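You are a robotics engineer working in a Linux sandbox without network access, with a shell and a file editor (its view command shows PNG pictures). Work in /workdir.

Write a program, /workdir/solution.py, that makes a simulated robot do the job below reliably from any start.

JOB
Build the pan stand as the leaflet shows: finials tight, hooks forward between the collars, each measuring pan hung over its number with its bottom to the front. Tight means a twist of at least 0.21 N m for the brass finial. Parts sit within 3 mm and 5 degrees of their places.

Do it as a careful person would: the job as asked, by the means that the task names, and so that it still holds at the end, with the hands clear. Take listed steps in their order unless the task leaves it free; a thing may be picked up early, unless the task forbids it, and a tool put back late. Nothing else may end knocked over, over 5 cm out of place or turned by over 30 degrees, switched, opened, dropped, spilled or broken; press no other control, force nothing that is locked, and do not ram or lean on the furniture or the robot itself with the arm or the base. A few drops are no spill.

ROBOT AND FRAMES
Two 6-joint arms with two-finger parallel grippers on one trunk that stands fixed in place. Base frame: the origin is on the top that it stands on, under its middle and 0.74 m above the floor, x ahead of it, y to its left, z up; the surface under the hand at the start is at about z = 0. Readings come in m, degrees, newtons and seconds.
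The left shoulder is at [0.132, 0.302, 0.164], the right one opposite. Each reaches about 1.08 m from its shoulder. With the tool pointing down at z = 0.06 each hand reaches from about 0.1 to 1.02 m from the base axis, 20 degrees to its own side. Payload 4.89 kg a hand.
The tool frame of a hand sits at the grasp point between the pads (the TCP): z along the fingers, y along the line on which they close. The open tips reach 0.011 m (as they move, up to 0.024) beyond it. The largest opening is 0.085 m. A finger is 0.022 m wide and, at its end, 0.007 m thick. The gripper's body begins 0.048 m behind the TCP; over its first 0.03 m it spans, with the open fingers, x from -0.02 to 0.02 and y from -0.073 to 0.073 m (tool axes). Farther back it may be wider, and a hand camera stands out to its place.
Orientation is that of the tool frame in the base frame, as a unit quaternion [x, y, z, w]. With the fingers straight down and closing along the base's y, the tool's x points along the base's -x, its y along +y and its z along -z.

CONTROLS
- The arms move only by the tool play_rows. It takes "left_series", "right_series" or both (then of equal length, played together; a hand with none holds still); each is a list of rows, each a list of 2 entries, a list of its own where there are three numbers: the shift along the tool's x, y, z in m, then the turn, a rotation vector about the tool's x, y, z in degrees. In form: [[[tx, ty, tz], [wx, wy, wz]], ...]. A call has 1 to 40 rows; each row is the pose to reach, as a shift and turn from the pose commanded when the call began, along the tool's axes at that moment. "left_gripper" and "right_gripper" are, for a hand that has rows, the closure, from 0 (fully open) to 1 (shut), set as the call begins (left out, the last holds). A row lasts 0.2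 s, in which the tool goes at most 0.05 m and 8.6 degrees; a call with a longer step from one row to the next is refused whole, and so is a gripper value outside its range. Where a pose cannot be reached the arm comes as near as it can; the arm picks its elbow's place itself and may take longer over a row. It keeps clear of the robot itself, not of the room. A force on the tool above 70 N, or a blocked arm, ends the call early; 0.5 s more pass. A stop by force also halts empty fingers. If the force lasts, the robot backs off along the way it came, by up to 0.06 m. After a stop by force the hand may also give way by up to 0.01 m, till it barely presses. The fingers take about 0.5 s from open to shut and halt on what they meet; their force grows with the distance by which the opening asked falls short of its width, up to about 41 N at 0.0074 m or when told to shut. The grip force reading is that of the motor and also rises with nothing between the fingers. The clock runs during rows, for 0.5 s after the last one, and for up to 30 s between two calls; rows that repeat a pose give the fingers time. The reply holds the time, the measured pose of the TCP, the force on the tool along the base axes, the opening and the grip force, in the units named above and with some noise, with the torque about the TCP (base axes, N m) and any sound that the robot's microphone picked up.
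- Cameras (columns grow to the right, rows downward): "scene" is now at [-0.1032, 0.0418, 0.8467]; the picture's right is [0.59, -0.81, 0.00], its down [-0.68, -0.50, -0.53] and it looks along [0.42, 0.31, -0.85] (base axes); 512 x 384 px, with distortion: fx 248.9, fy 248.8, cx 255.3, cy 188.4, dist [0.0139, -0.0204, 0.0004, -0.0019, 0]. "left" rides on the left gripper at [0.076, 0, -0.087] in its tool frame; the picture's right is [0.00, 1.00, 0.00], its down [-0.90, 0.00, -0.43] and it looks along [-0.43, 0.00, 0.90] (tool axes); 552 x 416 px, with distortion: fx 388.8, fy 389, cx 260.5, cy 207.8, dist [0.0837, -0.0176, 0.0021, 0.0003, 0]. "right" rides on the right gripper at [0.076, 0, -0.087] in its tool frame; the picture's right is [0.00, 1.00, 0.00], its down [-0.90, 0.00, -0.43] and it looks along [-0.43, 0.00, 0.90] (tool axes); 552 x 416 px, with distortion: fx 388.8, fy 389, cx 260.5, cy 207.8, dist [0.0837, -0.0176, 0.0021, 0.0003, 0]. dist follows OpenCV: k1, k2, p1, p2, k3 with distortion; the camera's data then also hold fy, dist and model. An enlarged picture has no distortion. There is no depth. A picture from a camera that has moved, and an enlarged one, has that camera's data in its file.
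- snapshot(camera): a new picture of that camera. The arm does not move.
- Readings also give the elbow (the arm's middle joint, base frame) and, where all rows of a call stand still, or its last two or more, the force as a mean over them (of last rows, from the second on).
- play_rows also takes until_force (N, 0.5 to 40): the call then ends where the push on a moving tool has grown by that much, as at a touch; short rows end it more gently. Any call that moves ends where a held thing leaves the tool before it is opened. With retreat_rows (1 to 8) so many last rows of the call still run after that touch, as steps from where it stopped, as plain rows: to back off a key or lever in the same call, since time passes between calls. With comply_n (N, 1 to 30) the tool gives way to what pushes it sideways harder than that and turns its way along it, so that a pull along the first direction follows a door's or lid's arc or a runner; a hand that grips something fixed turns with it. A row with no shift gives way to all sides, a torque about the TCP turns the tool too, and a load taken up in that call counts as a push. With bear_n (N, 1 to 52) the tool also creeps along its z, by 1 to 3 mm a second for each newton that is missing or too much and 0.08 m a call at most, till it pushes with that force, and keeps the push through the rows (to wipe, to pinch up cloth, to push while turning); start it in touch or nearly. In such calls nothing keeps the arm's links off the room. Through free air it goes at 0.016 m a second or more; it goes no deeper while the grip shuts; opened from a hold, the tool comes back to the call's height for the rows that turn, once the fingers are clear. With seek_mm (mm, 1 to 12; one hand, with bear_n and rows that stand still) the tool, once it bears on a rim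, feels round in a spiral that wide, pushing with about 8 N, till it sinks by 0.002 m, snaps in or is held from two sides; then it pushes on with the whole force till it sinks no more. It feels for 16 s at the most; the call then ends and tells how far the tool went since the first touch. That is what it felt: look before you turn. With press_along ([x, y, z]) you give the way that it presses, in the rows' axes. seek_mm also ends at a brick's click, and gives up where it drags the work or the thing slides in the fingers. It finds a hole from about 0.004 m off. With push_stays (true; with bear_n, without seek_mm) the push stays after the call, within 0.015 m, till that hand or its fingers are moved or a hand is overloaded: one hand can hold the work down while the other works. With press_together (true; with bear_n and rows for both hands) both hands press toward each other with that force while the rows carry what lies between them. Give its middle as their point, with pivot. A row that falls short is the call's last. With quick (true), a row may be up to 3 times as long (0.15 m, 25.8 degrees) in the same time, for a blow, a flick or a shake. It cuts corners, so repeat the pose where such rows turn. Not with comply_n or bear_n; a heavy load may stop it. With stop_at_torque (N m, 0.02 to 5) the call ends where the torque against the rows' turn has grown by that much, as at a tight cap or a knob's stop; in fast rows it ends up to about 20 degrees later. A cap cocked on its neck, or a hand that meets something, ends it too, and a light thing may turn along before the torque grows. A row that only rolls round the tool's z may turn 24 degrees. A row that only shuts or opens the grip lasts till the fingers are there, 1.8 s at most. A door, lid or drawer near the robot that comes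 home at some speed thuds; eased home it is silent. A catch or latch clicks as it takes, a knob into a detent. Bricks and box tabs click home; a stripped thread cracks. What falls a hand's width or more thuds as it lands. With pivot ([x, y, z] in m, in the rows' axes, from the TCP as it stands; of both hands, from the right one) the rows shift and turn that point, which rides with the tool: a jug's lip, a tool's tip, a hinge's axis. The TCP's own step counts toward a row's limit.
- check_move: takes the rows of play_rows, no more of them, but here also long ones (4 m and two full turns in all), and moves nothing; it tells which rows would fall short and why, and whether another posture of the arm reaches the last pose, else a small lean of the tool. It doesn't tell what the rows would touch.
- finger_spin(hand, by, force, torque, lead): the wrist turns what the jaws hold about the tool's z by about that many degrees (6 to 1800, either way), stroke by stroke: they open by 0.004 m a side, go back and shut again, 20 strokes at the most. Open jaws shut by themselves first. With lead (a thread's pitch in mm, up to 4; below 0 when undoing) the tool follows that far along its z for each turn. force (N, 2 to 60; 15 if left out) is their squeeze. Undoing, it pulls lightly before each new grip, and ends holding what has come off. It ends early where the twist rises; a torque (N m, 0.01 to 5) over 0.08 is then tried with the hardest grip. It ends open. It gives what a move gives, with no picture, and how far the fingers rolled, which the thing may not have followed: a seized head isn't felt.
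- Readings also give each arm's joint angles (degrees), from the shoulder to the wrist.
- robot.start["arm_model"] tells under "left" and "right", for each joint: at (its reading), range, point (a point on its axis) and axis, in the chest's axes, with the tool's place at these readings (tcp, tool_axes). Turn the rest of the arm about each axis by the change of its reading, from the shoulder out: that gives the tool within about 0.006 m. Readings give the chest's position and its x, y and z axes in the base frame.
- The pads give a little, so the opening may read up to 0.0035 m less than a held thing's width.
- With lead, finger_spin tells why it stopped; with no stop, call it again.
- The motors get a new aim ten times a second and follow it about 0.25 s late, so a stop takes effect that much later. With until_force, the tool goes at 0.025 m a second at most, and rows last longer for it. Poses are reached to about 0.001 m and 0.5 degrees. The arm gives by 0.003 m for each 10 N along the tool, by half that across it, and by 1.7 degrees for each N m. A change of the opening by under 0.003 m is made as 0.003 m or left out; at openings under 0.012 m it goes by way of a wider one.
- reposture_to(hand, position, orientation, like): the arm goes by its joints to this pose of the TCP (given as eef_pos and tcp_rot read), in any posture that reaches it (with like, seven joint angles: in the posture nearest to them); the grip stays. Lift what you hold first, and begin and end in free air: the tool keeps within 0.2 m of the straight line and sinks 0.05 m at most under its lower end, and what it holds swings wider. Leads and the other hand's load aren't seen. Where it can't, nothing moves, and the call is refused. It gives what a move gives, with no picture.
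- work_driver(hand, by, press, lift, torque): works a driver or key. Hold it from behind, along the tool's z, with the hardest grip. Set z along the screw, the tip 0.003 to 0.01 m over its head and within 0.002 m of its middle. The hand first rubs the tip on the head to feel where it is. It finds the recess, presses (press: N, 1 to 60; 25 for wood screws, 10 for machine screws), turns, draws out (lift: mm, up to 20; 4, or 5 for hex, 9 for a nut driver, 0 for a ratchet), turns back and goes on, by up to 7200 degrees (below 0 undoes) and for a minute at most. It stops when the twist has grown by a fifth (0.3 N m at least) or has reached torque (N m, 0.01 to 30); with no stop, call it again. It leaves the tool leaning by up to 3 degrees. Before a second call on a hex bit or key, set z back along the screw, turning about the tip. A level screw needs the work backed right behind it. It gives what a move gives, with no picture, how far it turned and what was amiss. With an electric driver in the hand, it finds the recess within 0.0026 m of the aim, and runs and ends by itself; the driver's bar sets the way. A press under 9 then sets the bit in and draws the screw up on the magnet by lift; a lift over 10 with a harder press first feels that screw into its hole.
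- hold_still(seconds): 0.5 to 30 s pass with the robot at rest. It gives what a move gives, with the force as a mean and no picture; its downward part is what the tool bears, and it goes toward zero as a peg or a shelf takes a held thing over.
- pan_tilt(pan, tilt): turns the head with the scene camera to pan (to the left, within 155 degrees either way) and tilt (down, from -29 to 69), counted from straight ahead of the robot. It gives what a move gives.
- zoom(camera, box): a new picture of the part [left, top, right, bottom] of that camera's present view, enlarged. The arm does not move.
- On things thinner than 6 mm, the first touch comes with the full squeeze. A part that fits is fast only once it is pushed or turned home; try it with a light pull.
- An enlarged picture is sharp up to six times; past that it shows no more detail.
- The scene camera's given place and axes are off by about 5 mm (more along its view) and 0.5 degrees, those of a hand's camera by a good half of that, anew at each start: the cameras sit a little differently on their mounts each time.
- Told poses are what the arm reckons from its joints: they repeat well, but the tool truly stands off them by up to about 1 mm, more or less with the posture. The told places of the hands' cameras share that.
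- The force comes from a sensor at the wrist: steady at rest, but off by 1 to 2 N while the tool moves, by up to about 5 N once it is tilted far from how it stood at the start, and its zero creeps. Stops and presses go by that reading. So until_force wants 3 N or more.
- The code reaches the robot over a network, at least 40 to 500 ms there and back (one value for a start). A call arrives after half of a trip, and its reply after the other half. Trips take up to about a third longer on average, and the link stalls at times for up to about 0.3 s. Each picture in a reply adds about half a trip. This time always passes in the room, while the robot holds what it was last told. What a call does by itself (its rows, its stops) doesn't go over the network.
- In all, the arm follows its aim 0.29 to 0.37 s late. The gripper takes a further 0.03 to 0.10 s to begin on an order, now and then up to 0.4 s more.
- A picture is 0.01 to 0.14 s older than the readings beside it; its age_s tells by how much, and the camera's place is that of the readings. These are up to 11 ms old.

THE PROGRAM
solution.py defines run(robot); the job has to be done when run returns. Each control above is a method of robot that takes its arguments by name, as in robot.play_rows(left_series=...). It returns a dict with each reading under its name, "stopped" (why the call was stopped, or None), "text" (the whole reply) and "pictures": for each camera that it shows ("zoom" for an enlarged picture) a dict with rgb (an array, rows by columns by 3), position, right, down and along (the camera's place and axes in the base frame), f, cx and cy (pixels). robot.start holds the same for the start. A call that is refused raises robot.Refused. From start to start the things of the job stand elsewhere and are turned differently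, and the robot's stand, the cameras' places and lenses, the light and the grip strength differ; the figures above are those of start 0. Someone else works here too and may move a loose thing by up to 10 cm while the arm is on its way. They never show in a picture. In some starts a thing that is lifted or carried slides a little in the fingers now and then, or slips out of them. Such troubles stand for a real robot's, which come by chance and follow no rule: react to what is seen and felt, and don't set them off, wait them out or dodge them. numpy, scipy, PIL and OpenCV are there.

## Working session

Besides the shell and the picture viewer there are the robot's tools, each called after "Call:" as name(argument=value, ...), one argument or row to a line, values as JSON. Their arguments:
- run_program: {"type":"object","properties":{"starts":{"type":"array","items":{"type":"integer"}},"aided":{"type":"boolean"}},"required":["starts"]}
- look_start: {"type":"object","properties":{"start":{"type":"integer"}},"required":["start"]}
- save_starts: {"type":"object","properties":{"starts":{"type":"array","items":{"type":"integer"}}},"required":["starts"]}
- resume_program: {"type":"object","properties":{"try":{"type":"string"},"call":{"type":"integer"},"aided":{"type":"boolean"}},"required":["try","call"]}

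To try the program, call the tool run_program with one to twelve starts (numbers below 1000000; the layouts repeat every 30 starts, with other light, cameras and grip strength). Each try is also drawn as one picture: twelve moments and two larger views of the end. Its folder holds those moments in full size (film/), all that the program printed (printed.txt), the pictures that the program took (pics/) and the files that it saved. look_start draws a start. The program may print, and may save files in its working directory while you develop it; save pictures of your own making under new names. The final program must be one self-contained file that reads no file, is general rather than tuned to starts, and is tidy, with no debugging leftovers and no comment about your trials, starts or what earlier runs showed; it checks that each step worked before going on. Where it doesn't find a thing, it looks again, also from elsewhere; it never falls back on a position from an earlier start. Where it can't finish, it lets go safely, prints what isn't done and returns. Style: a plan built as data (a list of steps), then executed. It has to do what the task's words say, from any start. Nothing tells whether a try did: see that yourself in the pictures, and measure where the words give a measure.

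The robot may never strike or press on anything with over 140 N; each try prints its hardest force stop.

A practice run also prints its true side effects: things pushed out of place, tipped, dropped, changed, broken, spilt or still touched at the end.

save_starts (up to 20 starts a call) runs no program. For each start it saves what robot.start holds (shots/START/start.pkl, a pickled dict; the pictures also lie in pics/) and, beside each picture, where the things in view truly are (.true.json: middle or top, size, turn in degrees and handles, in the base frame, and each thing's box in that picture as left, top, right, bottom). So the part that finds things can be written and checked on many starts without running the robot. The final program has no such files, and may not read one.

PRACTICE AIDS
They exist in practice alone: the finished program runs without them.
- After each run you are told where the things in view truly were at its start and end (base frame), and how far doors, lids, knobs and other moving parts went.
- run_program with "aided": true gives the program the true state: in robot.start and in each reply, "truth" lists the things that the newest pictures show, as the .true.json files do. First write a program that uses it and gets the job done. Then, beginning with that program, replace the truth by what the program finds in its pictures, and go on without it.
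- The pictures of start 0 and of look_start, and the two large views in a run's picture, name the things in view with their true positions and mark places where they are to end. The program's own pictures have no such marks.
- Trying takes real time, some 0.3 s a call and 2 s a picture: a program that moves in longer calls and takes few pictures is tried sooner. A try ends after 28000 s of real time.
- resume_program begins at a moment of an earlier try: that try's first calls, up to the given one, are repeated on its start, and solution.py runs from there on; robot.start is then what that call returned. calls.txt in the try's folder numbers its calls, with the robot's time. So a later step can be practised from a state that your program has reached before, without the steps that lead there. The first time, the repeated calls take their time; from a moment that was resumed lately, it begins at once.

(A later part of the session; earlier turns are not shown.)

View /workdir/pics/a.png

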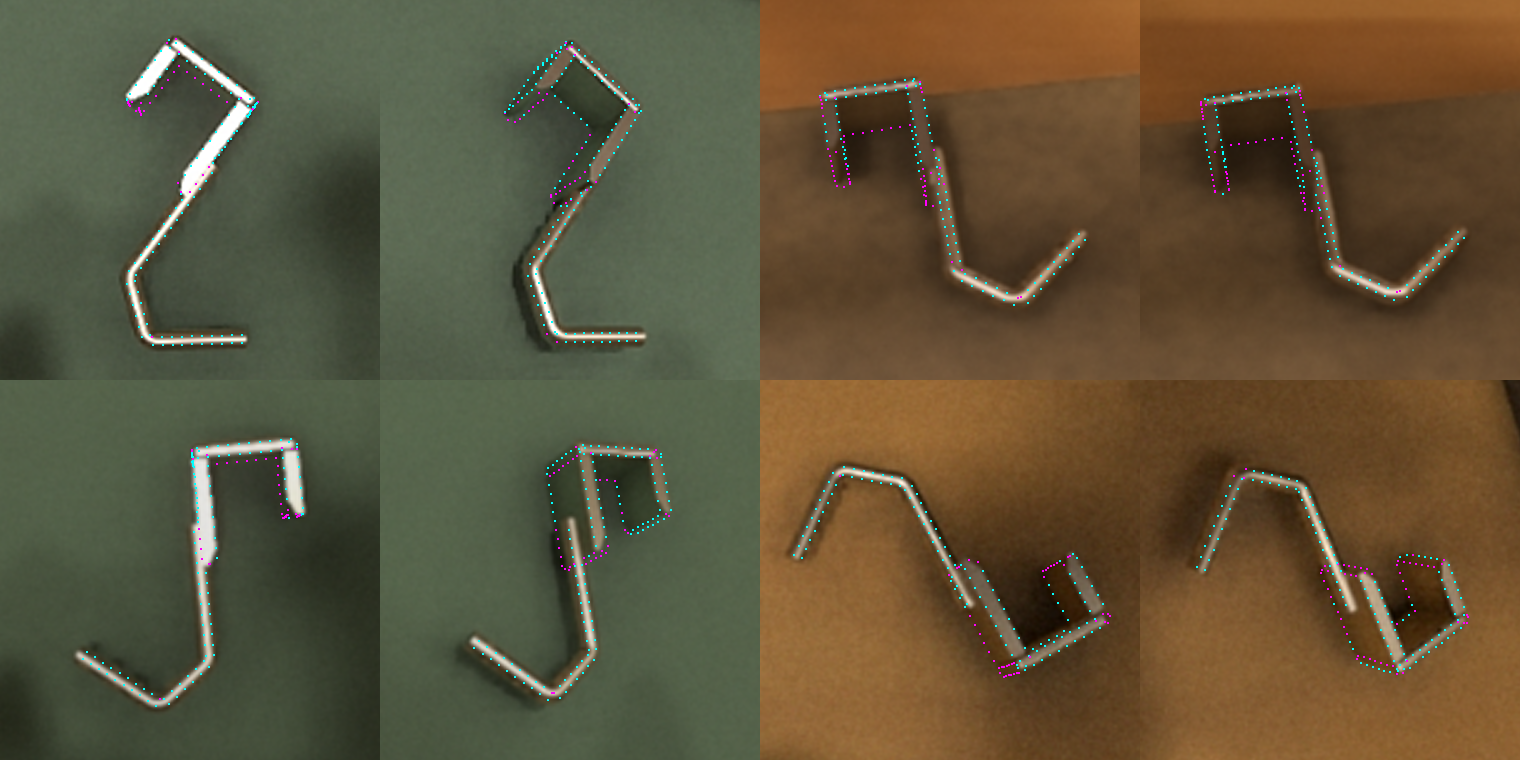

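```bash
cd /workdir; ls; wc -l src/*.py; cat src/10_geometry.py src/15_shapes.py
```

```text
dev
pics
runs
shots
solution.py
src
start0
   99 src/10_geometry.py
  118 src/15_shapes.py
   99 src/20_kinematics.py
  146 src/30_motion.py
  205 src/40_vision.py
   95 src/50_parts.py
  192 src/60_bench.py
  165 src/70_handling.py
  374 src/80_job.py
 1493 total
import itertools

import cv2
import numpy as np
from scipy.spatial.transform import Rotation

X, Y, Z = np.eye(3)


class Trouble(Exception):
    """A step did not work out."""


class Slipped(Trouble):
    """What the hand held has left it."""


# ---------------------------------------------------------------- geometry

def unit(v):
    v = np.asarray(v, float)
    return v / np.linalg.norm(v, axis=-1, keepdims=True)


def turn(axis, degrees):
    return Rotation.from_rotvec(np.asarray(axis, float) * degrees, degrees=True).as_matrix()


def angle(a, b):
    return float(np.degrees(np.arccos(np.clip(unit(a) @ unit(b), -1, 1))))


def wrap(degrees, period=360):
    return (degrees + period / 2) % period - period / 2


class Pose:
    """A place p and axes R. `a @ b` chains poses or carries points."""

    def __init__(self, p=(0, 0, 0), R=None):
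        self.p = np.array(p, float)
        self.R = np.eye(3) if R is None else np.array(R, float)

    def __matmul__(self, other):
        if isinstance(other, Pose):
            return Pose(self @ other.p, self.R @ other.R)
        return np.asarray(other, float) @ self.R.T + self.p

    def inv(self):
        return Pose(-self.p @ self.R, self.R.T)

    def shifted(self, by):
        return Pose(self.p + by, self.R)

    def turned(self, axis, degrees, about=None):
        about = self.p if about is None else about
        R = turn(axis, degrees)
        return Pose(about + R @ (self.p - about), R @ self.R)

    def nudged(self, by):
        """Shifted by by[:3] (mm) and turned by by[3:] (degrees), both in its own axes."""
        return self @ Pose(np.asarray(by[:3]) / 1000, turn(by[3:], 1))

    def toward(self, other, share):
        step = Rotation.from_matrix(self.R.T @ other.R).as_rotvec(degrees=True)
        return Pose(self.p + share * (other.p - self.p), self.R @ turn(step, share))

    def levelled(self, z=0.0):
        return flat([*self.p[:2], z], self.yaw)

    def gap(self, other):
        """Distance (m) and turn (degrees) to another pose."""
        return (float(np.linalg.norm(other.p - self.p)),
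                float(np.degrees(Rotation.from_matrix(self.R.T @ other.R).magnitude())))

    @property
    def yaw(self):
        """The heading, read from the y axis so that a roll about it does not matter."""
        return float(np.degrees(np.arctan2(-self.R[0, 1], self.R[1, 1])))

    def __repr__(self):
        turns = Rotation.from_matrix(self.R).as_euler('ZYX', degrees=True)
        return '%s mm %s deg' % (np.round(self.p * 1000, 1), np.round(turns, 2))


def flat(p, yaw=0.0):
    return Pose(p, turn(Z, yaw))


def down(yaw=0.0, tilt=0.0):
    """Tool axes with the fingers down. At yaw 0 they close along y and the camera is on the
    robot's side; a positive tilt leans the wrist away from the camera's side."""
    return turn(Z, yaw) @ np.diag([-1.0, 1.0, -1.0]) @ turn(Y, tilt)


def balls(a, b, radius):
    """A rod from a to b as rows of x, y, z, radius."""
    count = int(np.linalg.norm(np.subtract(b, a)) / (0.7 * radius)) + 2
    return np.c_[np.linspace(a, b, count), np.full(count, radius)]


# ---------------------------------------------------------------- shapes and their edges

def stroke(corners, step):
    """Points along a run of corners, each with the run's direction there."""
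    rows = []
    for a, b in zip(corners, corners[1:]):
        a, b = np.asarray(a, float), np.asarray(b, float)
        count = int(np.clip(np.linalg.norm(b - a) / step, 1, 200))
        rows.append(np.c_[a + np.outer((np.arange(count) + 0.5) / count, b - a), np.tile(unit(b - a), (count, 1))])
    return np.vstack(rows)


def hoop(centre, radius, step, u=X, v=Y):
    a = np.linspace(0, 2 * np.pi, int(np.clip(2 * np.pi * radius / step, 8, 90)), endpoint=False)[:, None]
    return np.c_[centre + radius * (np.cos(a) * u + np.sin(a) * v), np.cos(a) * v - np.sin(a) * u]


def slab_span(start, way, half):
    """From where to where rays run between the planes at -half and +half."""
    way = np.where(np.abs(way) < 1e-12, 1e-12, way)
    a, b = (-half - start) / way, (half - start) / way
    return np.minimum(a, b), np.maximum(a, b)


def round_span(start, way, radius):
    """From where to where rays run within a radius of the origin."""
    aa = np.maximum((way ** 2).sum(1), 1e-18)
    middle = -(start * way).sum(1) / aa
    inside = radius ** 2 - ((start + middle[:, None] * way) ** 2).sum(1)
    half = np.where(inside > 0, np.sqrt(np.abs(inside) / aa), -1)
    return middle - half, middle + half


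class Solid:
    """A box, rod (round its z) or ball in a part's frame. Flat ones are marks that hide nothing."""

    def __init__(self, kind, pose, half, drawn=True):
        self.kind, self.pose, self.half, self.drawn = kind, pose, np.array(half, float), drawn

    def edges(self, eye, step):
        (a, b, h), eye = self.half, self.pose.inv() @ eye
        levels = {-h, h}
        if self.kind == 'box':
            corners = [(a, b), (-a, b), (-a, -b), (a, -b), (a, b)]
            rows = [stroke([(*c, z) for c in corners], step) for z in levels]
            rows += [stroke([(*c, -h), (*c, h)], step) for c in corners[:4] if h]
        elif self.kind == 'rod':
            rows = [hoop(z * Z, a, step) for z in levels if 2 * a > min(step * 3, h)]
            far = np.hypot(*eye[:2])
            if not h and abs(eye[2]) < 0.35 * far:
                rows = []
            if h and far > a:
                for side in (-1, 1):
                    rim = turn(Z, side * np.degrees(np.arccos(a / far))) @ [*eye[:2] * a / far, 0]
                    rows.append(stroke([rim - h * Z, rim + h * Z], step))
        else:
            share = a / np.linalg.norm(eye)
            u = unit(np.cross(eye, [0.6, 0.8, 0.01]))
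            rows = [hoop(eye * share ** 2, a * np.sqrt(1 - share ** 2), step, u, np.cross(unit(eye), u))]
        rows = np.vstack(rows + [np.zeros((0, 6))])
        return np.c_[self.pose @ rows[:, :3], rows[:, 3:] @ self.pose.R.T]

    def hides(self, points, eye):
        half = self.half - 0.00005
        if half[2] <= 0:
            return np.zeros(len(points), bool)
        start = self.pose.inv() @ points
        way = self.pose.inv() @ eye - start
        near, far = slab_span(start, way, half)
        if self.kind != 'box':
            count = 2 if self.kind == 'rod' else 3
            near[:, 0], far[:, 0] = near[:, 1], far[:, 1] = round_span(start[:, :count], way[:, :count], half[0])
        return np.maximum(near.max(1), 0) < np.minimum(far.min(1), 1)

    def distance(self, points):
        local = np.abs((points - self.pose.p) @ self.pose.R)
        out = local - self.half
        if self.kind == 'ball':
            return np.linalg.norm(local, axis=-1) - self.half[0]
        if self.kind == 'rod':
            out = np.stack([np.hypot(local[..., 0], local[..., 1]) - self.half[0], out[..., 2]], -1)
        return np.linalg.norm(np.maximum(out, 0), axis=-1) + np.minimum(out.max(-1), 0)

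    def bulk(self):
        """Balls that roughly fill the solid."""
        k = self.half.argmax()
        radius = np.delete(self.half, k).max()
        end = np.eye(3)[k] * (self.half[k] - 0.7 * radius) * (self.half[k] > radius)
        return balls(self.pose @ -end, self.pose @ end, 1.2 * radius)

    def placed(self, pose):
        return Solid(self.kind, pose @ self.pose, self.half, self.drawn)


def block(low, high, drawn=True):
    """A box between two corners, given in mm."""
    low, high = np.array(low) / 1000, np.array(high) / 1000
    return Solid('box', Pose((low + high) / 2), np.abs(high - low) / 2, drawn)


def rod(a, b, radius, axis=Z, drawn=True):
    """A round bar from a to b in mm, or a circle about an axis if they are the same."""
    a, b = np.array(a) / 1000, np.array(b) / 1000
    length = np.linalg.norm(b - a)
    R = Rotation.align_vectors([b - a if length else axis], [Z])[0].as_matrix()
    return Solid('rod', Pose((a + b) / 2, R), [radius / 1000, radius / 1000, length / 2], drawn)


def ball(centre, radius):
    return Solid('ball', Pose(np.array(centre) / 1000), [radius / 1000] * 3)


def outline(shape, eye, step):
    """The edge points of a shape that an eye in its frame sees: place, direction, number of the solid."""
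    rows = np.vstack([np.insert(solid.edges(eye, step), 6, k, axis=1) for k, solid in enumerate(shape) if solid.drawn])
    return rows[~np.any([solid.hides(rows[:, :3], eye) for solid in shape], axis=0)]
```

```bash
cd /workdir; cat src/20_kinematics.py src/30_motion.py
```

```text
# ---------------------------------------------------------------- the left arm's model

CAMERA = Pose([0.076, 0, -0.087], np.array([[0, 1, 0], [-0.9026, 0, -0.4305], [-0.4305, 0, 0.9026]]).T)
JOINTS = [0, 1, 3, 4, 5, 6]


class Kinematics:
    """Joint angles to poses and back, and the arm's bulk as a set of balls."""

    def __init__(self, start):
        model, chest = start['arm_model']['left'], np.array(start['chest position'])
        self.at = np.array(model['at'])[JOINTS]
        self.limits = np.array(model['range'])[JOINTS]
        self.points = np.array(model['point'])[JOINTS] + chest
        self.axes = unit(np.array(model['axis'])[JOINTS])
        axes = Rotation.from_matrix(np.array(model['tool_axes']).T).as_matrix()
        self.tool = Pose(np.array(model['tcp']) + chest, axes)
        base, shoulder, elbow, wrist, knuckle, flange = self.points
        side = -self.axes[1]
        self.offset = (knuckle - base) @ side
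        upper, fore = (v - side * (v @ side) for v in (elbow - shoulder, wrist - elbow))
        self.upper, self.fore = np.linalg.norm(upper), np.linalg.norm(fore)
        self.link = abs((flange - knuckle) @ self.axes[4])
        self.hand = (self.tool.p - knuckle) @ axes[:, 2]
        centre = self.tool.p - self.hand * axes[:, 2]
        links = [(0, balls(base - 0.12 * Z, base + 0.02 * Z, 0.066)),
                 (1, balls(shoulder - 0.08 * side, shoulder + 0.018 * side, 0.064)),
                 (1, balls(shoulder, shoulder + upper, 0.05)),
                 (2, balls(elbow + 0.01 * side, elbow + 0.14 * side, 0.062)),
                 (2, balls(elbow, wrist, 0.044)),
                 (2, balls(wrist, wrist, 0.066)),
                 (3, balls(wrist - 0.028 * side, wrist + 0.128 * side, 0.047)),
                 (4, balls(knuckle - 0.25 * (centre - knuckle), centre, 0.046)),
                 (4, balls(centre - 0.02 * axes[:, 2], centre + 0.09 * axes[:, 2], 0.045))]
        self.link_of = np.concatenate([np.full(len(b), k) for k, b in links])
        self.arm = np.vstack([b for _, b in links])
        self.palm = np.vstack([balls([0, 0, -0.14], [0, 0, -0.085], 0.04),
                               balls([0, -0.053, -0.066], [0, 0.053, -0.066], 0.022),
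                               balls([0.04, 0, -0.13], [0.076, 0, -0.1], 0.014),
                               balls([0.081, -0.008, -0.098], [0.081, 0.008, -0.098], 0.026)])

    def frames(self, q):
        """For rows of joint angles, how each link is turned and shifted from the model's stance."""
        q = np.radians(np.atleast_2d(q) - self.at)
        R, t, out = np.tile(np.eye(3), (len(q), 1, 1)), np.zeros((len(q), 3)), []
        for k in range(6):
            r = Rotation.from_rotvec(q[:, k, None] * self.axes[k]).as_matrix()
            t = t + np.einsum('nij,nj->ni', R, self.points[k] - r @ self.points[k])
            R = R @ r
            out.append((R, t))
        return out

    def poses(self, q):
        return [Pose(t, R) @ self.tool for R, t in zip(*self.frames(q)[5])]

    def solve(self, pose):
        """The joint angles for a pose with the elbow up, or None."""
        base, z = self.points[0], pose.R[:, 2]
        centre = pose.p - self.hand * z - base
        far = np.hypot(*centre[:2])
        if far < self.offset + 0.03:
            return None
        heading = np.arctan2(centre[1], centre[0]) + np.arcsin(self.offset / far)
        out = np.array([np.cos(heading), np.sin(heading), 0])
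        left = np.cross(Z, out)
        link = unit(np.cross(z, left))
        wrist = centre - self.link * link
        reach = np.hypot(wrist @ out, wrist[2])
        bend = (reach ** 2 - self.upper ** 2 - self.fore ** 2) / (2 * self.upper * self.fore)
        if abs(bend) > 0.97:
            return None
        elbow = np.arccos(bend)
        lift = np.arctan2(wrist @ out, wrist[2]) - np.arctan2(self.fore * np.sin(elbow), self.upper + self.fore * bend)
        q = np.degrees([-heading, lift, elbow, lift + elbow + np.arctan2(link[2], link @ out),
                        np.arccos(-z @ left), np.arctan2(-link @ pose.R[:, 1], -link @ pose.R[:, 0])])
        inside = np.all(q > self.limits[:, 0] + 4) and np.all(q < self.limits[:, 1] - 4)
        return q if inside and 15 < q[4] < 165 else None

    def clearance(self, q, obstacles, load=None):
        """The least room (m, up to 0.05) between the arm, with what it carries, and the obstacles or itself."""
        frames = self.frames(q)
        hand = self.palm if load is None else np.vstack([self.palm, load])
        model = np.vstack([self.arm, np.c_[self.tool @ hand[:, :3], hand[:, 3]]])
        link_of = np.r_[self.link_of, np.full(len(hand), 5)]
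        at = np.concatenate([np.einsum('nij,mj->nmi', R, model[link_of == k, :3]) + t[:, None]
                             for k, (R, t) in enumerate(frames)], axis=1)
        radius, room = model[:, 3], np.full(len(at), 0.05)
        middle = at.mean(0)
        sweep = np.linalg.norm(at - middle, axis=-1).max(0) + radius + 0.05
        for solid in obstacles:
            near = (link_of > 0) & (solid.distance(middle) < sweep)
            if near.any():
                room = np.minimum(room, (solid.distance(at[:, near]) - radius[near]).min(1))
        for a, b in ((link_of <= 1, link_of >= 3), (link_of == 2, link_of == 5)):
            apart = np.linalg.norm(at[:, a, None] - at[:, None, b], axis=-1) - radius[a, None] - radius[b]
            room = np.minimum(room, apart.min((1, 2)))
        return room


# ---------------------------------------------------------------- moving the left arm

FULL_OPENING = 0.0853
ROOM = 0.012
GIVE = np.array([0.00015, 0.00015, 0.0003])


def finger_tip(opening):
    """How far the finger tips reach beyond the TCP at an opening."""
    return float(np.interp(opening, [0, 0.02, 0.04, 0.06, 0.075, FULL_OPENING],
                           [0.024, 0.0237, 0.022, 0.0186, 0.0147, 0.011]))


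def finger_balls(opening):
    y, tip, rods = opening / 2, finger_tip(opening), []
    for s in (-1, 1):
        rods += [balls([x, s * (y + 0.0036), tip - 0.004], [x, s * (y + 0.0036), tip - 0.024], 0.004) for x in (-0.0075, 0, 0.0075)]
        rods += [balls([x, s * (y + 0.007), tip - 0.028], [x, s * (y + 0.007), tip - 0.038], 0.007) for x in (-0.005, 0.005)]
        rods += [balls([0, s * (y + 0.014), tip - 0.042], [0, s * (y + 0.021), -0.05], 0.014)]
    return np.vstack(rods)


def eased(count):
    """Shares of a way, slow at both ends."""
    return (1 - np.cos(np.pi * np.arange(1, count + 1) / count)) / 2


class Hand:
    """The left hand: readings, straight moves, and planned moves that keep off the obstacles."""

    def __init__(self, robot, obstacles):
        self.robot, self.obstacles = robot, obstacles
        self.kin = Kinematics(robot.start)
        self.load = None
        self.read(robot.start)
        self.aim = self.pose

    def read(self, reply):
        self.reply = reply
        self.pose = Pose(reply['left_eef_pos'], Rotation.from_quat(reply['left_tcp_rot']).as_matrix())
        self.q = np.array(reply['left_joint angles'])[JOINTS]
        self.opening = reply['left_opening']
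        self.force, self.torque = np.array(reply['left_wrist_force']), np.array(reply['left_torque'])
        return reply

    def play(self, poses, opening=None, **options):
        """Plays poses as rows. Returns why it stopped early, or None."""
        if opening is not None:
            options['left_gripper'] = float(np.clip(1 - opening / FULL_OPENING, 0, 1))
        for k in range(0, len(poses), 40):
            way = [self.aim] + poses[k:k + 40]
            steps = [self.aim.inv() @ pose for pose in way[1:]]
            rows = [[s.p.tolist(), Rotation.from_matrix(s.R).as_rotvec(degrees=True).tolist()] for s in steps]
            reply = self.read(self.robot.play_rows(left_series=rows, **options))
            self.aim = way[-1]
            if 'bear_n' in options:
                self.aim = self.pose @ Pose(-GIVE * (self.force @ self.pose.R))
            elif 'out of reach' in reply['text']:
                self.aim = self.pose
            elif reply['stopped']:
                passed = [a.toward(b, s) for a, b in zip(way, way[1:]) for s in np.linspace(0, 1, 9)]
                self.aim = min(passed, key=lambda pose: np.dot(pose.gap(self.pose), [1, 0.001]))
                if self.aim.gap(self.pose)[0] > 0.003:
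                    self.aim = self.pose
            if self.load is not None and (self.opening < 0.002 or 'left the tool' in reply['text']):
                raise Slipped('what was held has slipped out of the fingers')
            if reply['stopped']:
                return reply['stopped']
        return None

    def line(self, goal, speed=0.1, **options):
        """Moves straight to a pose."""
        far, degrees = self.aim.gap(goal)
        count = int(np.ceil(np.pi / 2 * max(far / (0.2 * speed), degrees / 7, 0.6)))
        return self.play([self.aim.toward(goal, s) for s in eased(count)] + [goal], **options)

    def grip(self, opening):
        """Drives the fingers toward an opening and returns the opening that they reach."""
        self.play([self.aim] * 3, opening=opening)
        return self.opening

    def route(self, goal, opening=None):
        """Joint angles to pass on the way to a pose, or None if no way with room is found."""
        end = self.kin.solve(goal)
        if end is None:
            return None
        obstacles, bulk = self.obstacles(), finger_balls(self.opening if opening is None else opening)
        if self.load is not None:
            bulk = np.vstack([bulk, self.load])
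        first, last = self.kin.clearance([self.q, end], obstacles, bulk)
        if last < 0.002:
            return None

        def variants(pose, q):
            out = [q]
            for z, x in itertools.product((pose.p[2], pose.p[2] + 0.06, 0.22, 0.3, 0.34), (0, 0.42, 0.48, 0.55)):
                if pose.p[2] <= z <= 0.34:
                    other = self.kin.solve(Pose([max(x, pose.p[0]), pose.p[1], z], pose.R))
                    if other is not None and all(np.abs(other - o).max() > 1 for o in out):
                        out.append(other)
            return out

        known = {}

        def free(a, b):
            key = (a.tobytes(), b.tobytes())
            if key not in known:
                q = np.linspace(a, b, int(np.abs((b - a) * [1, 1, 1, 0.6, 0.6, 0.5]).max() / 1.5) + 2)
                need = np.full(len(q), ROOM)
                for edge, room in ((self.q, first), (end, last)):
                    need = np.minimum(need, room - 0.001 + 0.0006 * np.abs(q - edge).max(1))
                known[key] = bool(np.all(self.kin.clearance(q, obstacles, bulk) >= need))
            return known[key]

        ways = [[self.q, a, b, end] for a in variants(self.pose, self.q) for b in variants(goal, end)]
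        ways.sort(key=lambda way: np.linalg.norm(np.diff(way, axis=0)[:, :5], axis=1).sum())
        for way in ways:
            if free(way[0], way[1]) and free(way[2], way[3]) and free(way[1], way[2]):
                return way
        return None

    def go(self, goal, speed=0.2, opening=None):
        """Moves to a pose by a way that keeps off all that is known."""
        way = self.route(goal, opening)
        if way is None:
            raise Trouble('no free way to %s' % goal)
        poses = []
        for a, b in zip(way, way[1:]):
            if np.abs(b - a).max() > 1e-6:
                along = self.kin.poses(np.linspace(a, b, 13))
                far, degrees = 12 * np.max([u.gap(v) for u, v in zip(along, along[1:])], axis=0)
                count = int(np.ceil(np.pi / 2 * max(far / (0.2 * speed), degrees / 7.5, 1)))
                poses += self.kin.poses(a + np.outer(eased(count), b - a))
        stopped = self.play(poses[:-1] + [goal, goal], opening)
        if stopped:
            raise Trouble(stopped)
        for _ in range(3):
            far, degrees = self.pose.gap(goal)
            if far < 0.0012 and degrees < 0.55:
                return
            self.aim = self.pose
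            self.line(goal, 0.05)
        if self.pose.gap(goal)[0] > 0.004:
            raise Trouble('the arm fell short of %s' % goal)
```

```bash
cd /workdir; cat src/40_vision.py src/50_parts.py
```

```text
# ---------------------------------------------------------------- pictures

class View:
    """A picture, its camera's pose, and the solids that stand in the way.

    With a twin, only those edges count that the twin has at the same pixels."""

    def __init__(self, picture, pose=None, screens=()):
        axes = Rotation.from_matrix(np.array([picture[k] for k in ('right', 'down', 'along')]).T).as_matrix()
        self.pose, self.screens = pose or Pose(picture['position'], axes), list(screens)
        self.f = np.array([picture['f'], picture.get('fy', picture['f'])])
        self.centre = np.array([picture['cx'], picture['cy']])
        self.dist = np.array(picture.get('dist', np.zeros(5)), float)
        self.rgb, self.twin = np.asarray(picture['rgb']), None
        self.size = np.array(self.rgb.shape[1::-1])
        smooth = cv2.GaussianBlur(self.rgb.astype(np.float32), (0, 0), 0.7)
        self.slopes = [cv2.Scharr(smooth, -1, *d, scale=1 / 32) for d in ((1, 0), (0, 1))]
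        self.grain = max(float(np.median(np.linalg.norm(self.slopes[0], axis=2))), 0.7)

    def project(self, points, pose=None):
        """Pixels of points; those far outside the picture all land off it."""
        seen = (pose or self.pose).inv() @ points
        xy = seen[..., :2] / np.maximum(seen[..., 2:], 1e-4)
        x, y = np.moveaxis(np.clip(xy, -1.1, 1.1), -1, 0)
        (k1, k2, p1, p2, k3), r2 = self.dist, x * x + y * y
        gain = 1 + r2 * (k1 + r2 * (k2 + r2 * k3))
        bent = np.stack([x * gain + 2 * p1 * x * y + p2 * (r2 + 2 * x * x),
                         y * gain + 2 * p2 * x * y + p1 * (r2 + 2 * y * y)], -1)
        return bent * self.f + self.centre

    def inside(self, pixels, margin=3):
        return np.all((pixels >= margin) & (pixels <= self.size - 1 - margin), axis=-1)

    def sample(self, image, pixels):
        return cv2.remap(image, pixels.astype(np.float32), None, cv2.INTER_LINEAR, borderMode=cv2.BORDER_REPLICATE)

    def edges(self, shape, pose):
        """The rows of the shape's outline that are in view, their pixels, the normals there,
        and by how many pixels an edge may lie off them and still count as met."""
        eye = pose.inv() @ self.pose.p
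        far = max(min(solid.distance(eye) for solid in shape), 0.05)
        rows = outline(shape, eye, 4 * far / self.f[0])
        points = pose @ rows[:, :3]
        pixels = self.project(points)
        along = self.project(points + 1e-4 * rows[:, 3:6] @ pose.R.T) - pixels
        length, scale = np.linalg.norm(along, axis=1), self.f[0] / np.linalg.norm(points - self.pose.p, axis=1)
        keep = self.inside(pixels) & (length > 5e-6 * scale)
        for screen in self.screens:
            keep &= ~screen.hides(points, self.pose.p)
        normals = along[keep, ::-1] * [1, -1] / length[keep, None]
        return rows[keep], pixels[keep], normals, np.maximum(0.00025 * scale[keep], 1)

    def steps(self, pixels, normals, reach):
        """Offsets along the normals at which the picture has a like edge, and how clear each is (0 to 1)."""
        offsets = np.arange(-np.ceil(reach) - 1, np.ceil(reach) + 1.5)
        at = pixels[:, None] + offsets[:, None] * normals[:, None]
        gx, gy = (self.sample(slope, at) for slope in self.slopes)
        nx, ny = normals[:, 0, None, None], normals[:, 1, None, None]
        across, along = np.linalg.norm(gx * nx + gy * ny, axis=2), np.linalg.norm(gx * ny - gy * nx, axis=2)
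        a, b, c = across[:, :-2], across[:, 1:-1], across[:, 2:]
        peak = (b > a) & (b >= c) & self.inside(at[:, 1:-1], 1)
        strength = np.maximum(b - 1.5 * along[:, 1:-1] - self.grain, 0) * peak
        clear = (strength / (strength + 4 * self.grain)).astype(np.float32)
        if self.twin:
            clear = np.minimum(clear, cv2.dilate(self.twin.steps(pixels, normals, reach)[1], np.ones((1, 3))))
        return offsets[1:-1] + peak * (a - c) / np.minimum(2 * (a + c - 2 * b), -1e-6), clear


def agreement(view, shape, pose):
    """For each visible point of a shape's outline, the number of its solid and how well (0 to 1) an edge meets it."""
    rows, pixels, normals, leeway = view.edges(shape, pose)
    if not len(rows):
        return np.zeros((0, 2))
    offsets, clear = view.steps(pixels, normals, 3 * leeway.max())
    return np.c_[rows[:, 6], (clear * np.exp(-0.25 * (offsets / leeway[:, None]) ** 2)).max(1)]


def support(views, shape, pose):
    """How well (0 to 1) the pictures bear out a shape at a pose; a piece that is amiss counts heavily."""
    piece, met = np.vstack([agreement(view, shape, pose) for view in views]).T
    if len(piece) < 15:
        return 0.0
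    count = np.bincount(piece.astype(int))
    share = np.bincount(piece.astype(int), met) / np.maximum(count, 1)
    return float(np.exp(np.average(np.log(share + 0.02), weights=np.sqrt(count))))


def settle(starts, slope, offsets, clear, blurs):
    """Draws several states onto the nearest edges and returns the one that meets most.

    slope says how each outline point moves with the state, offsets and clear what edges lie across it."""
    states, slope, offsets, clear = (np.array(a, np.float32) for a in (starts, slope, offsets, clear))
    products = (slope[:, :, None] * slope[:, None]).reshape(len(slope), -1)
    for k, blur in enumerate(blurs):
        miss = offsets - (states @ slope.T)[..., None]
        weight = clear ** 2 * np.exp(-0.5 * np.minimum((miss / blur) ** 2, 60))
        best = weight.argmax(2)[..., None]
        miss, weight = (np.take_along_axis(a, best, 2)[..., 0] for a in (miss, weight))
        merit = np.sqrt(weight).sum(1) - 0.002 * len(slope) * (states ** 2).sum(1)
        keep = np.argsort(-merit)[:max(len(states) * 2 // 3, 1) if k else None]
        states, miss, weight = states[keep], miss[keep], weight[keep]
        trust = weight / (blur ** 2 + 4 * miss ** 2)
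        normal = (trust @ products).reshape(-1, *states.shape[1:] * 2) + np.eye(states.shape[1], dtype=np.float32)
        states = states + np.linalg.solve(normal, ((trust * miss) @ slope - states)[..., None])[..., 0]
    return states[0]


def fit(views, shape, guess, slack, mount_slack=None, spreads=(1, 0.3, 0, 0), frame=None):
    """The pose near a guess at which a shape's edges lie on those in the pictures.

    slack says how far it may be off (mm, degrees) along and about the base's axes, or those of a frame.
    With mount_slack the cameras' poses get one shared correction too, which is left in the views."""
    pose = frame or Pose(guess.p)
    local = pose.inv() @ guess
    shape = [solid.placed(local) for solid in shape]
    slack = np.r_[slack, np.zeros(6) if mount_slack is None else mount_slack]
    ways, cameras = np.diag(slack)[slack > 0], [view.pose for view in views]
    state, dice = np.zeros(len(ways)), np.random.default_rng(0)
    for spread in spreads:
        found = []
        for view, camera in zip(views, cameras):
            now = state @ ways
            rows, pixels, normals, leeway = view.edges(shape, pose.nudged(now[:6]))
            if spread:
                rows, pixels, normals, leeway = (a[::1 + len(a) * len(views) // 600] for a in (rows, pixels, normals, leeway))
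            if not len(rows):
                continue
            moved = [view.project(pose.nudged(s[:6]) @ rows[:, :3], camera.nudged(s[6:])) for s in now + 0.001 * ways]
            slope = ((moved - pixels) * normals).sum(2).T / 0.001
            reach = np.minimum(4 * leeway + 2 * spread * np.linalg.norm(slope, axis=1), 110)
            offsets, clear = view.steps(pixels, normals, reach.max())
            clearest = np.argsort(-clear * (np.abs(offsets) < reach[:, None]), axis=1)[:, :8]
            offsets, clear = (np.take_along_axis(a, clearest, 1) for a in (offsets, clear))
            found.append((slope / leeway[:, None], (offsets + (slope @ state)[:, None]) / leeway[:, None], clear))
        if not found:
            break
        starts = state + spread * dice.normal(size=(1 + int(160 * spread), len(ways)))
        starts[0] = state
        state = settle(starts, *(np.vstack(a) for a in zip(*found)),
                       (6, 4, 3, 2, 1.5, 1.2, 1, 1) if spread else (1.5, 1.2, 1, 1, 1))
        for view, camera in zip(views, cameras):
            view.pose = camera.nudged((state @ ways)[6:])
    return pose.nudged((state @ ways)[:6]) @ local


def finger_screens(tool, opening):
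    """What the fingers hide from the hand's camera."""
    y, tip = opening * 500, finger_tip(opening) * 1000
    solids = [block([-12, s * (y - 1), tip + 1], [12, s * (y + 9), tip - 45]) for s in (-1, 1)]
    solids += [block([-15, s * (y + 2), tip - 12], [15, s * (y + 15), tip - 70]) for s in (-1, 1)]
    solids += [block([-20, s * (y + 4), tip - 32], [20, s * (y + 35), tip - 70]) for s in (-1, 1)]
    return [solid.placed(tool) for solid in solids]


TURNS = 12


def edge_maps(views, xs, ys, z):
    """For each of TURNS directions, how clearly the pictures show such an edge near each cell of a level."""
    fine = [np.linspace(a[0], a[-1], 2 * len(a) - 1) for a in (xs, ys)]
    grid = np.stack([*np.meshgrid(*fine, indexing='ij'), np.full([len(a) for a in fine], z)], -1)
    maps = np.zeros((TURNS, len(xs), len(ys)), np.float32)
    for view in views:
        pixels = view.project(grid)
        seen = view.inside(pixels)
        if not seen.any():
            continue
        level = cv2.GaussianBlur(view.sample(view.rgb, pixels).astype(np.float32), (0, 0), 0.8)
        gy, gx = (cv2.Scharr(level, -1, *d, scale=1 / 32) for d in ((1, 0), (0, 1)))
        c, s = (gx * gx - gy * gy).sum(2), 2 * (gx * gy).sum(2)
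        size = np.hypot(c, s) + 1e-6
        strength = np.maximum(np.sqrt(size) - view.grain, 0) * seen
        clear = strength / (strength + 5 * view.grain)
        for k in range(TURNS):
            cos, sin = float(np.cos(2 * np.pi * k / TURNS)), float(np.sin(2 * np.pi * k / TURNS))
            like = clear * np.maximum(-(c * cos + s * sin) / size, 0) ** 4
            maps[k] = np.maximum(maps[k], cv2.dilate(like, np.ones((3, 3)))[::2, ::2])
    return maps - 0.7 * cv2.blur(maps.mean(0), (5, 5))


def scan(views, shape, centre, reach, yaws, cell, count=4):
    """The likeliest level poses of a shape, seen from above, within reach (along x, y) of a centre."""
    rows = outline(shape, 50 * Z, 1.5 * cell)
    rows = rows[np.abs(rows[:, 5]) < 0.8]
    levels = np.round(rows[:, 2] / (3 * cell))
    pad = int(np.hypot(*rows[:, :2].T).max() / cell) + 2
    nx, ny = (int(r / cell) for r in np.broadcast_to(reach, 2))
    xs, ys = (c + cell * np.arange(-n - pad, n + pad + 1) for c, n in zip(centre, (nx, ny)))
    scores = np.zeros((len(yaws), 2 * nx + 1, 2 * ny + 1), np.float32)
    for level in np.unique(levels):
        part = rows[levels == level]
        maps = edge_maps(views, xs, ys, centre[2] + part[:, 2].mean())
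        for score, yaw in zip(scores, yaws):
            cells = np.round(part[:, :3] @ turn(Z, yaw).T / cell).astype(int) + pad
            kinds = np.round((np.degrees(np.arctan2(part[:, 4], part[:, 3])) + yaw) / 180 * TURNS).astype(int) % TURNS
            for (i, j, _), k in zip(cells, kinds):
                score += maps[k, i:i + 2 * nx + 1, j:j + 2 * ny + 1]
    found = []
    for _ in range(count):
        k, i, j = np.unravel_index(scores.argmax(), scores.shape)
        found.append(flat([xs[i + pad], ys[j + pad], centre[2]], yaws[k]))
        scores[np.abs(wrap(np.array(yaws) - yaws[k])) < 20, max(i - 4, 0):i + 5, max(j - 4, 0):j + 5] = -np.inf
    return found


# ---------------------------------------------------------------- the parts (shapes in mm, places in m)

def square(x, y, half, low, high):
    return block([x - half, y - half, low], [x + half, y + half, high])


def circle(centre, radius, axis=Z):
    return rod(centre, centre, radius, axis)


def mat(a, b):
    return [block([-a, -b, 12], [a, b, 12]), block([-a - 3, -b - 3, 0], [a + 3, b + 3, 11.9], drawn=False)]


def pan(radius, depth):
    """Origin in the middle of the bottom's outside, z out of it, x along the handle."""
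    ring, face = radius + HANDLE, 3 - depth
    return [circle([0, 0, 0], radius - 0.7), rod([0, 0, -depth], [0, 0, -0.8], radius),
            block([radius - 1, -5.5, -depth + 0.1], [ring - 8, 5.5, face - 0.1]),
            rod([ring, 0, -depth], [ring, 0, face], 10.7), circle([ring, 0, face], 6.7), circle([ring, 0, -depth], 6.7)]


HANDLE = 51.9
SOCKETS = (-160, 160)
FLOOR = 0.0213
SEATS = (-108, -36, 36, 108)
WIRE = np.array([[10.5, 0, -14.7], [10.5, 0, -42], [21.1, 0, -49.8], [36.1, 0, -37.6]])
PANS = {'25 ml pan': (19.5, 24.1), '40 ml pan': (22.4, 28.7), '60 ml pan': (25.4, 32.8), '80 ml pan': (28.6, 34.5)}

FOOT_MARKS = [block([34, -145, 22.2], [54.2, 145, 22.2])] + \
             [s for y in SOCKETS for s in (square(0, y, 14.1, 22, 47), square(0, y, 9.6, 47, 47))]
FOOT = [block([-59.7, -184.5, 0], [59.7, 184.5, 21.5])] + FOOT_MARKS
POST = [square(0, 0, 8, 0, 200), rod([0, 0, 199], [0, 0, 220.4], 3.95), circle([0, 0, 222], 3)]
BAR = [block([-6.85, -171.8, -6.85], [6.85, 171.8, 6.85])] + \
      [block([-8.75, y + d - 1.7, -8.75], [8.75, y + d + 1.7, 8.75]) for y in SEATS for d in (-10.5, 10.5)]
HOLES = [circle([0, y, z], 4.9) for y in SOCKETS for z in (-7, 7)] + [block([-7, -172, -7], [7, 172, 7], drawn=False)]
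FINIAL = [rod([0, 0, 4.3], [0, 0, 14.6], 13.1), ball([0, 0, 23.7], 7.7), rod([0, 0, 0], [0, 0, 4.5], 7.5), circle([0, 0, 0], 4),
          rod([0, 0, 14], [0, 0, 19], 5, drawn=False)]
HOOK = [block([-9.4, -6.8, -2.2], [9.4, 6.8, 0]), block([7.3, -6.7, -23], [9.3, 6.7, -0.5]),
        block([-9.3, -6.7, -15.5], [-7.3, 6.7, -0.5])] + [rod(a, b, 2) for a, b in zip(WIRE, WIRE[1:])]
HOOK_BOARD = mat(135, 115) + [block([-7, -108, 59], [7, 108, 73])] + [square(-100, y, 14, 12, 36) for y in (-50, 50)]
PAN_BOARD = mat(165, 110)
RAIL_BOARD = mat(30, 185) + [block([-25, y - 5, 12], [25, y + 5, 18]) for y in (-72, 72)]


class Part:
    """A thing on the table: its shape, how it is told from others, how it can lie, and where it is."""

    def __init__(self, name, shape, telling=None, enough=0.4, levels=(0,), yaws=range(-40, 41, 2), cell=0.004,
                 slack=(8, 8, 1, 0.3, 0.3, 3)):
        self.name, self.shape, self.telling, self.enough = name, shape, telling, enough
        self.levels, self.yaws, self.cell, self.slack = levels, list(yaws), cell, slack
        self.top = max(solid.pose.p[2] + solid.half[2] for solid in shape)
        self.base = self.local = None
        self.fallen, self.rivals = False, []

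    @property
    def pose(self):
        return self.base.pose @ self.local if self.base else self.local

    @pose.setter
    def pose(self, pose):
        self.local = self.base.pose.inv() @ pose if self.base else pose

    def rest(self, base, local):
        """Lets the part ride on another one (or on none) at a pose in that one's frame."""
        self.base, self.local = base, local

    def solids(self, pose=None):
        return [solid.placed(pose or self.pose) for solid in self.shape if solid.half.min() > 0]

    def score(self, views, pose):
        whole = support(views, self.shape, pose)
        return whole if self.telling is None else min(whole, support(views, self.telling, pose))


def kit():
    """All the things of the job, by name."""
    parts = [Part('foot', FOOT, slack=(8, 8, 0, 0, 0, 3)), Part('hook board', HOOK_BOARD, enough=0.35), Part('pan board', PAN_BOARD, enough=0.6),
             Part('rail board', RAIL_BOARD),
             Part('rail', BAR, enough=0.3, levels=(0.009, 0.027), yaws=np.arange(-90, 90, 1.5), cell=0.002,
                  slack=(8, 8, 8, 3, 3, 3))]
    parts += [Part('post %d' % k, POST, enough=0.35, levels=(0.012,), yaws=range(-45, 45, 6), cell=0.001,
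                   slack=(2, 2, 0, 1.5, 1.5, 3)) for k in (1, 2)]
    parts += [Part('finial %d' % k, FINIAL, enough=0.45, levels=(0.012, 0), yaws=[0], cell=0.002,
                   slack=(5, 5, 0, 0, 0, 0)) for k in (1, 2)]
    parts += [Part('hook %d' % k, HOOK, enough=0.25, levels=(0.075,), yaws=range(-20, 21, 4), cell=0.001,
                   slack=(2, 4, 0, 0.3, 1, 2)) for k in (1, 2, 3, 4)]
    pans = [Part(name, pan(*size), pan(*size)[:2], 0.38, (size[1] / 1000 + 0.012, size[1] / 1000), range(0, 360, 4),
                 0.002, (5, 5, 0, 0, 0, 4)) for name, size in PANS.items()]
    for part in pans:
        part.rivals = [other for other in pans if other is not part]
    return {part.name: part for part in parts + pans}
```

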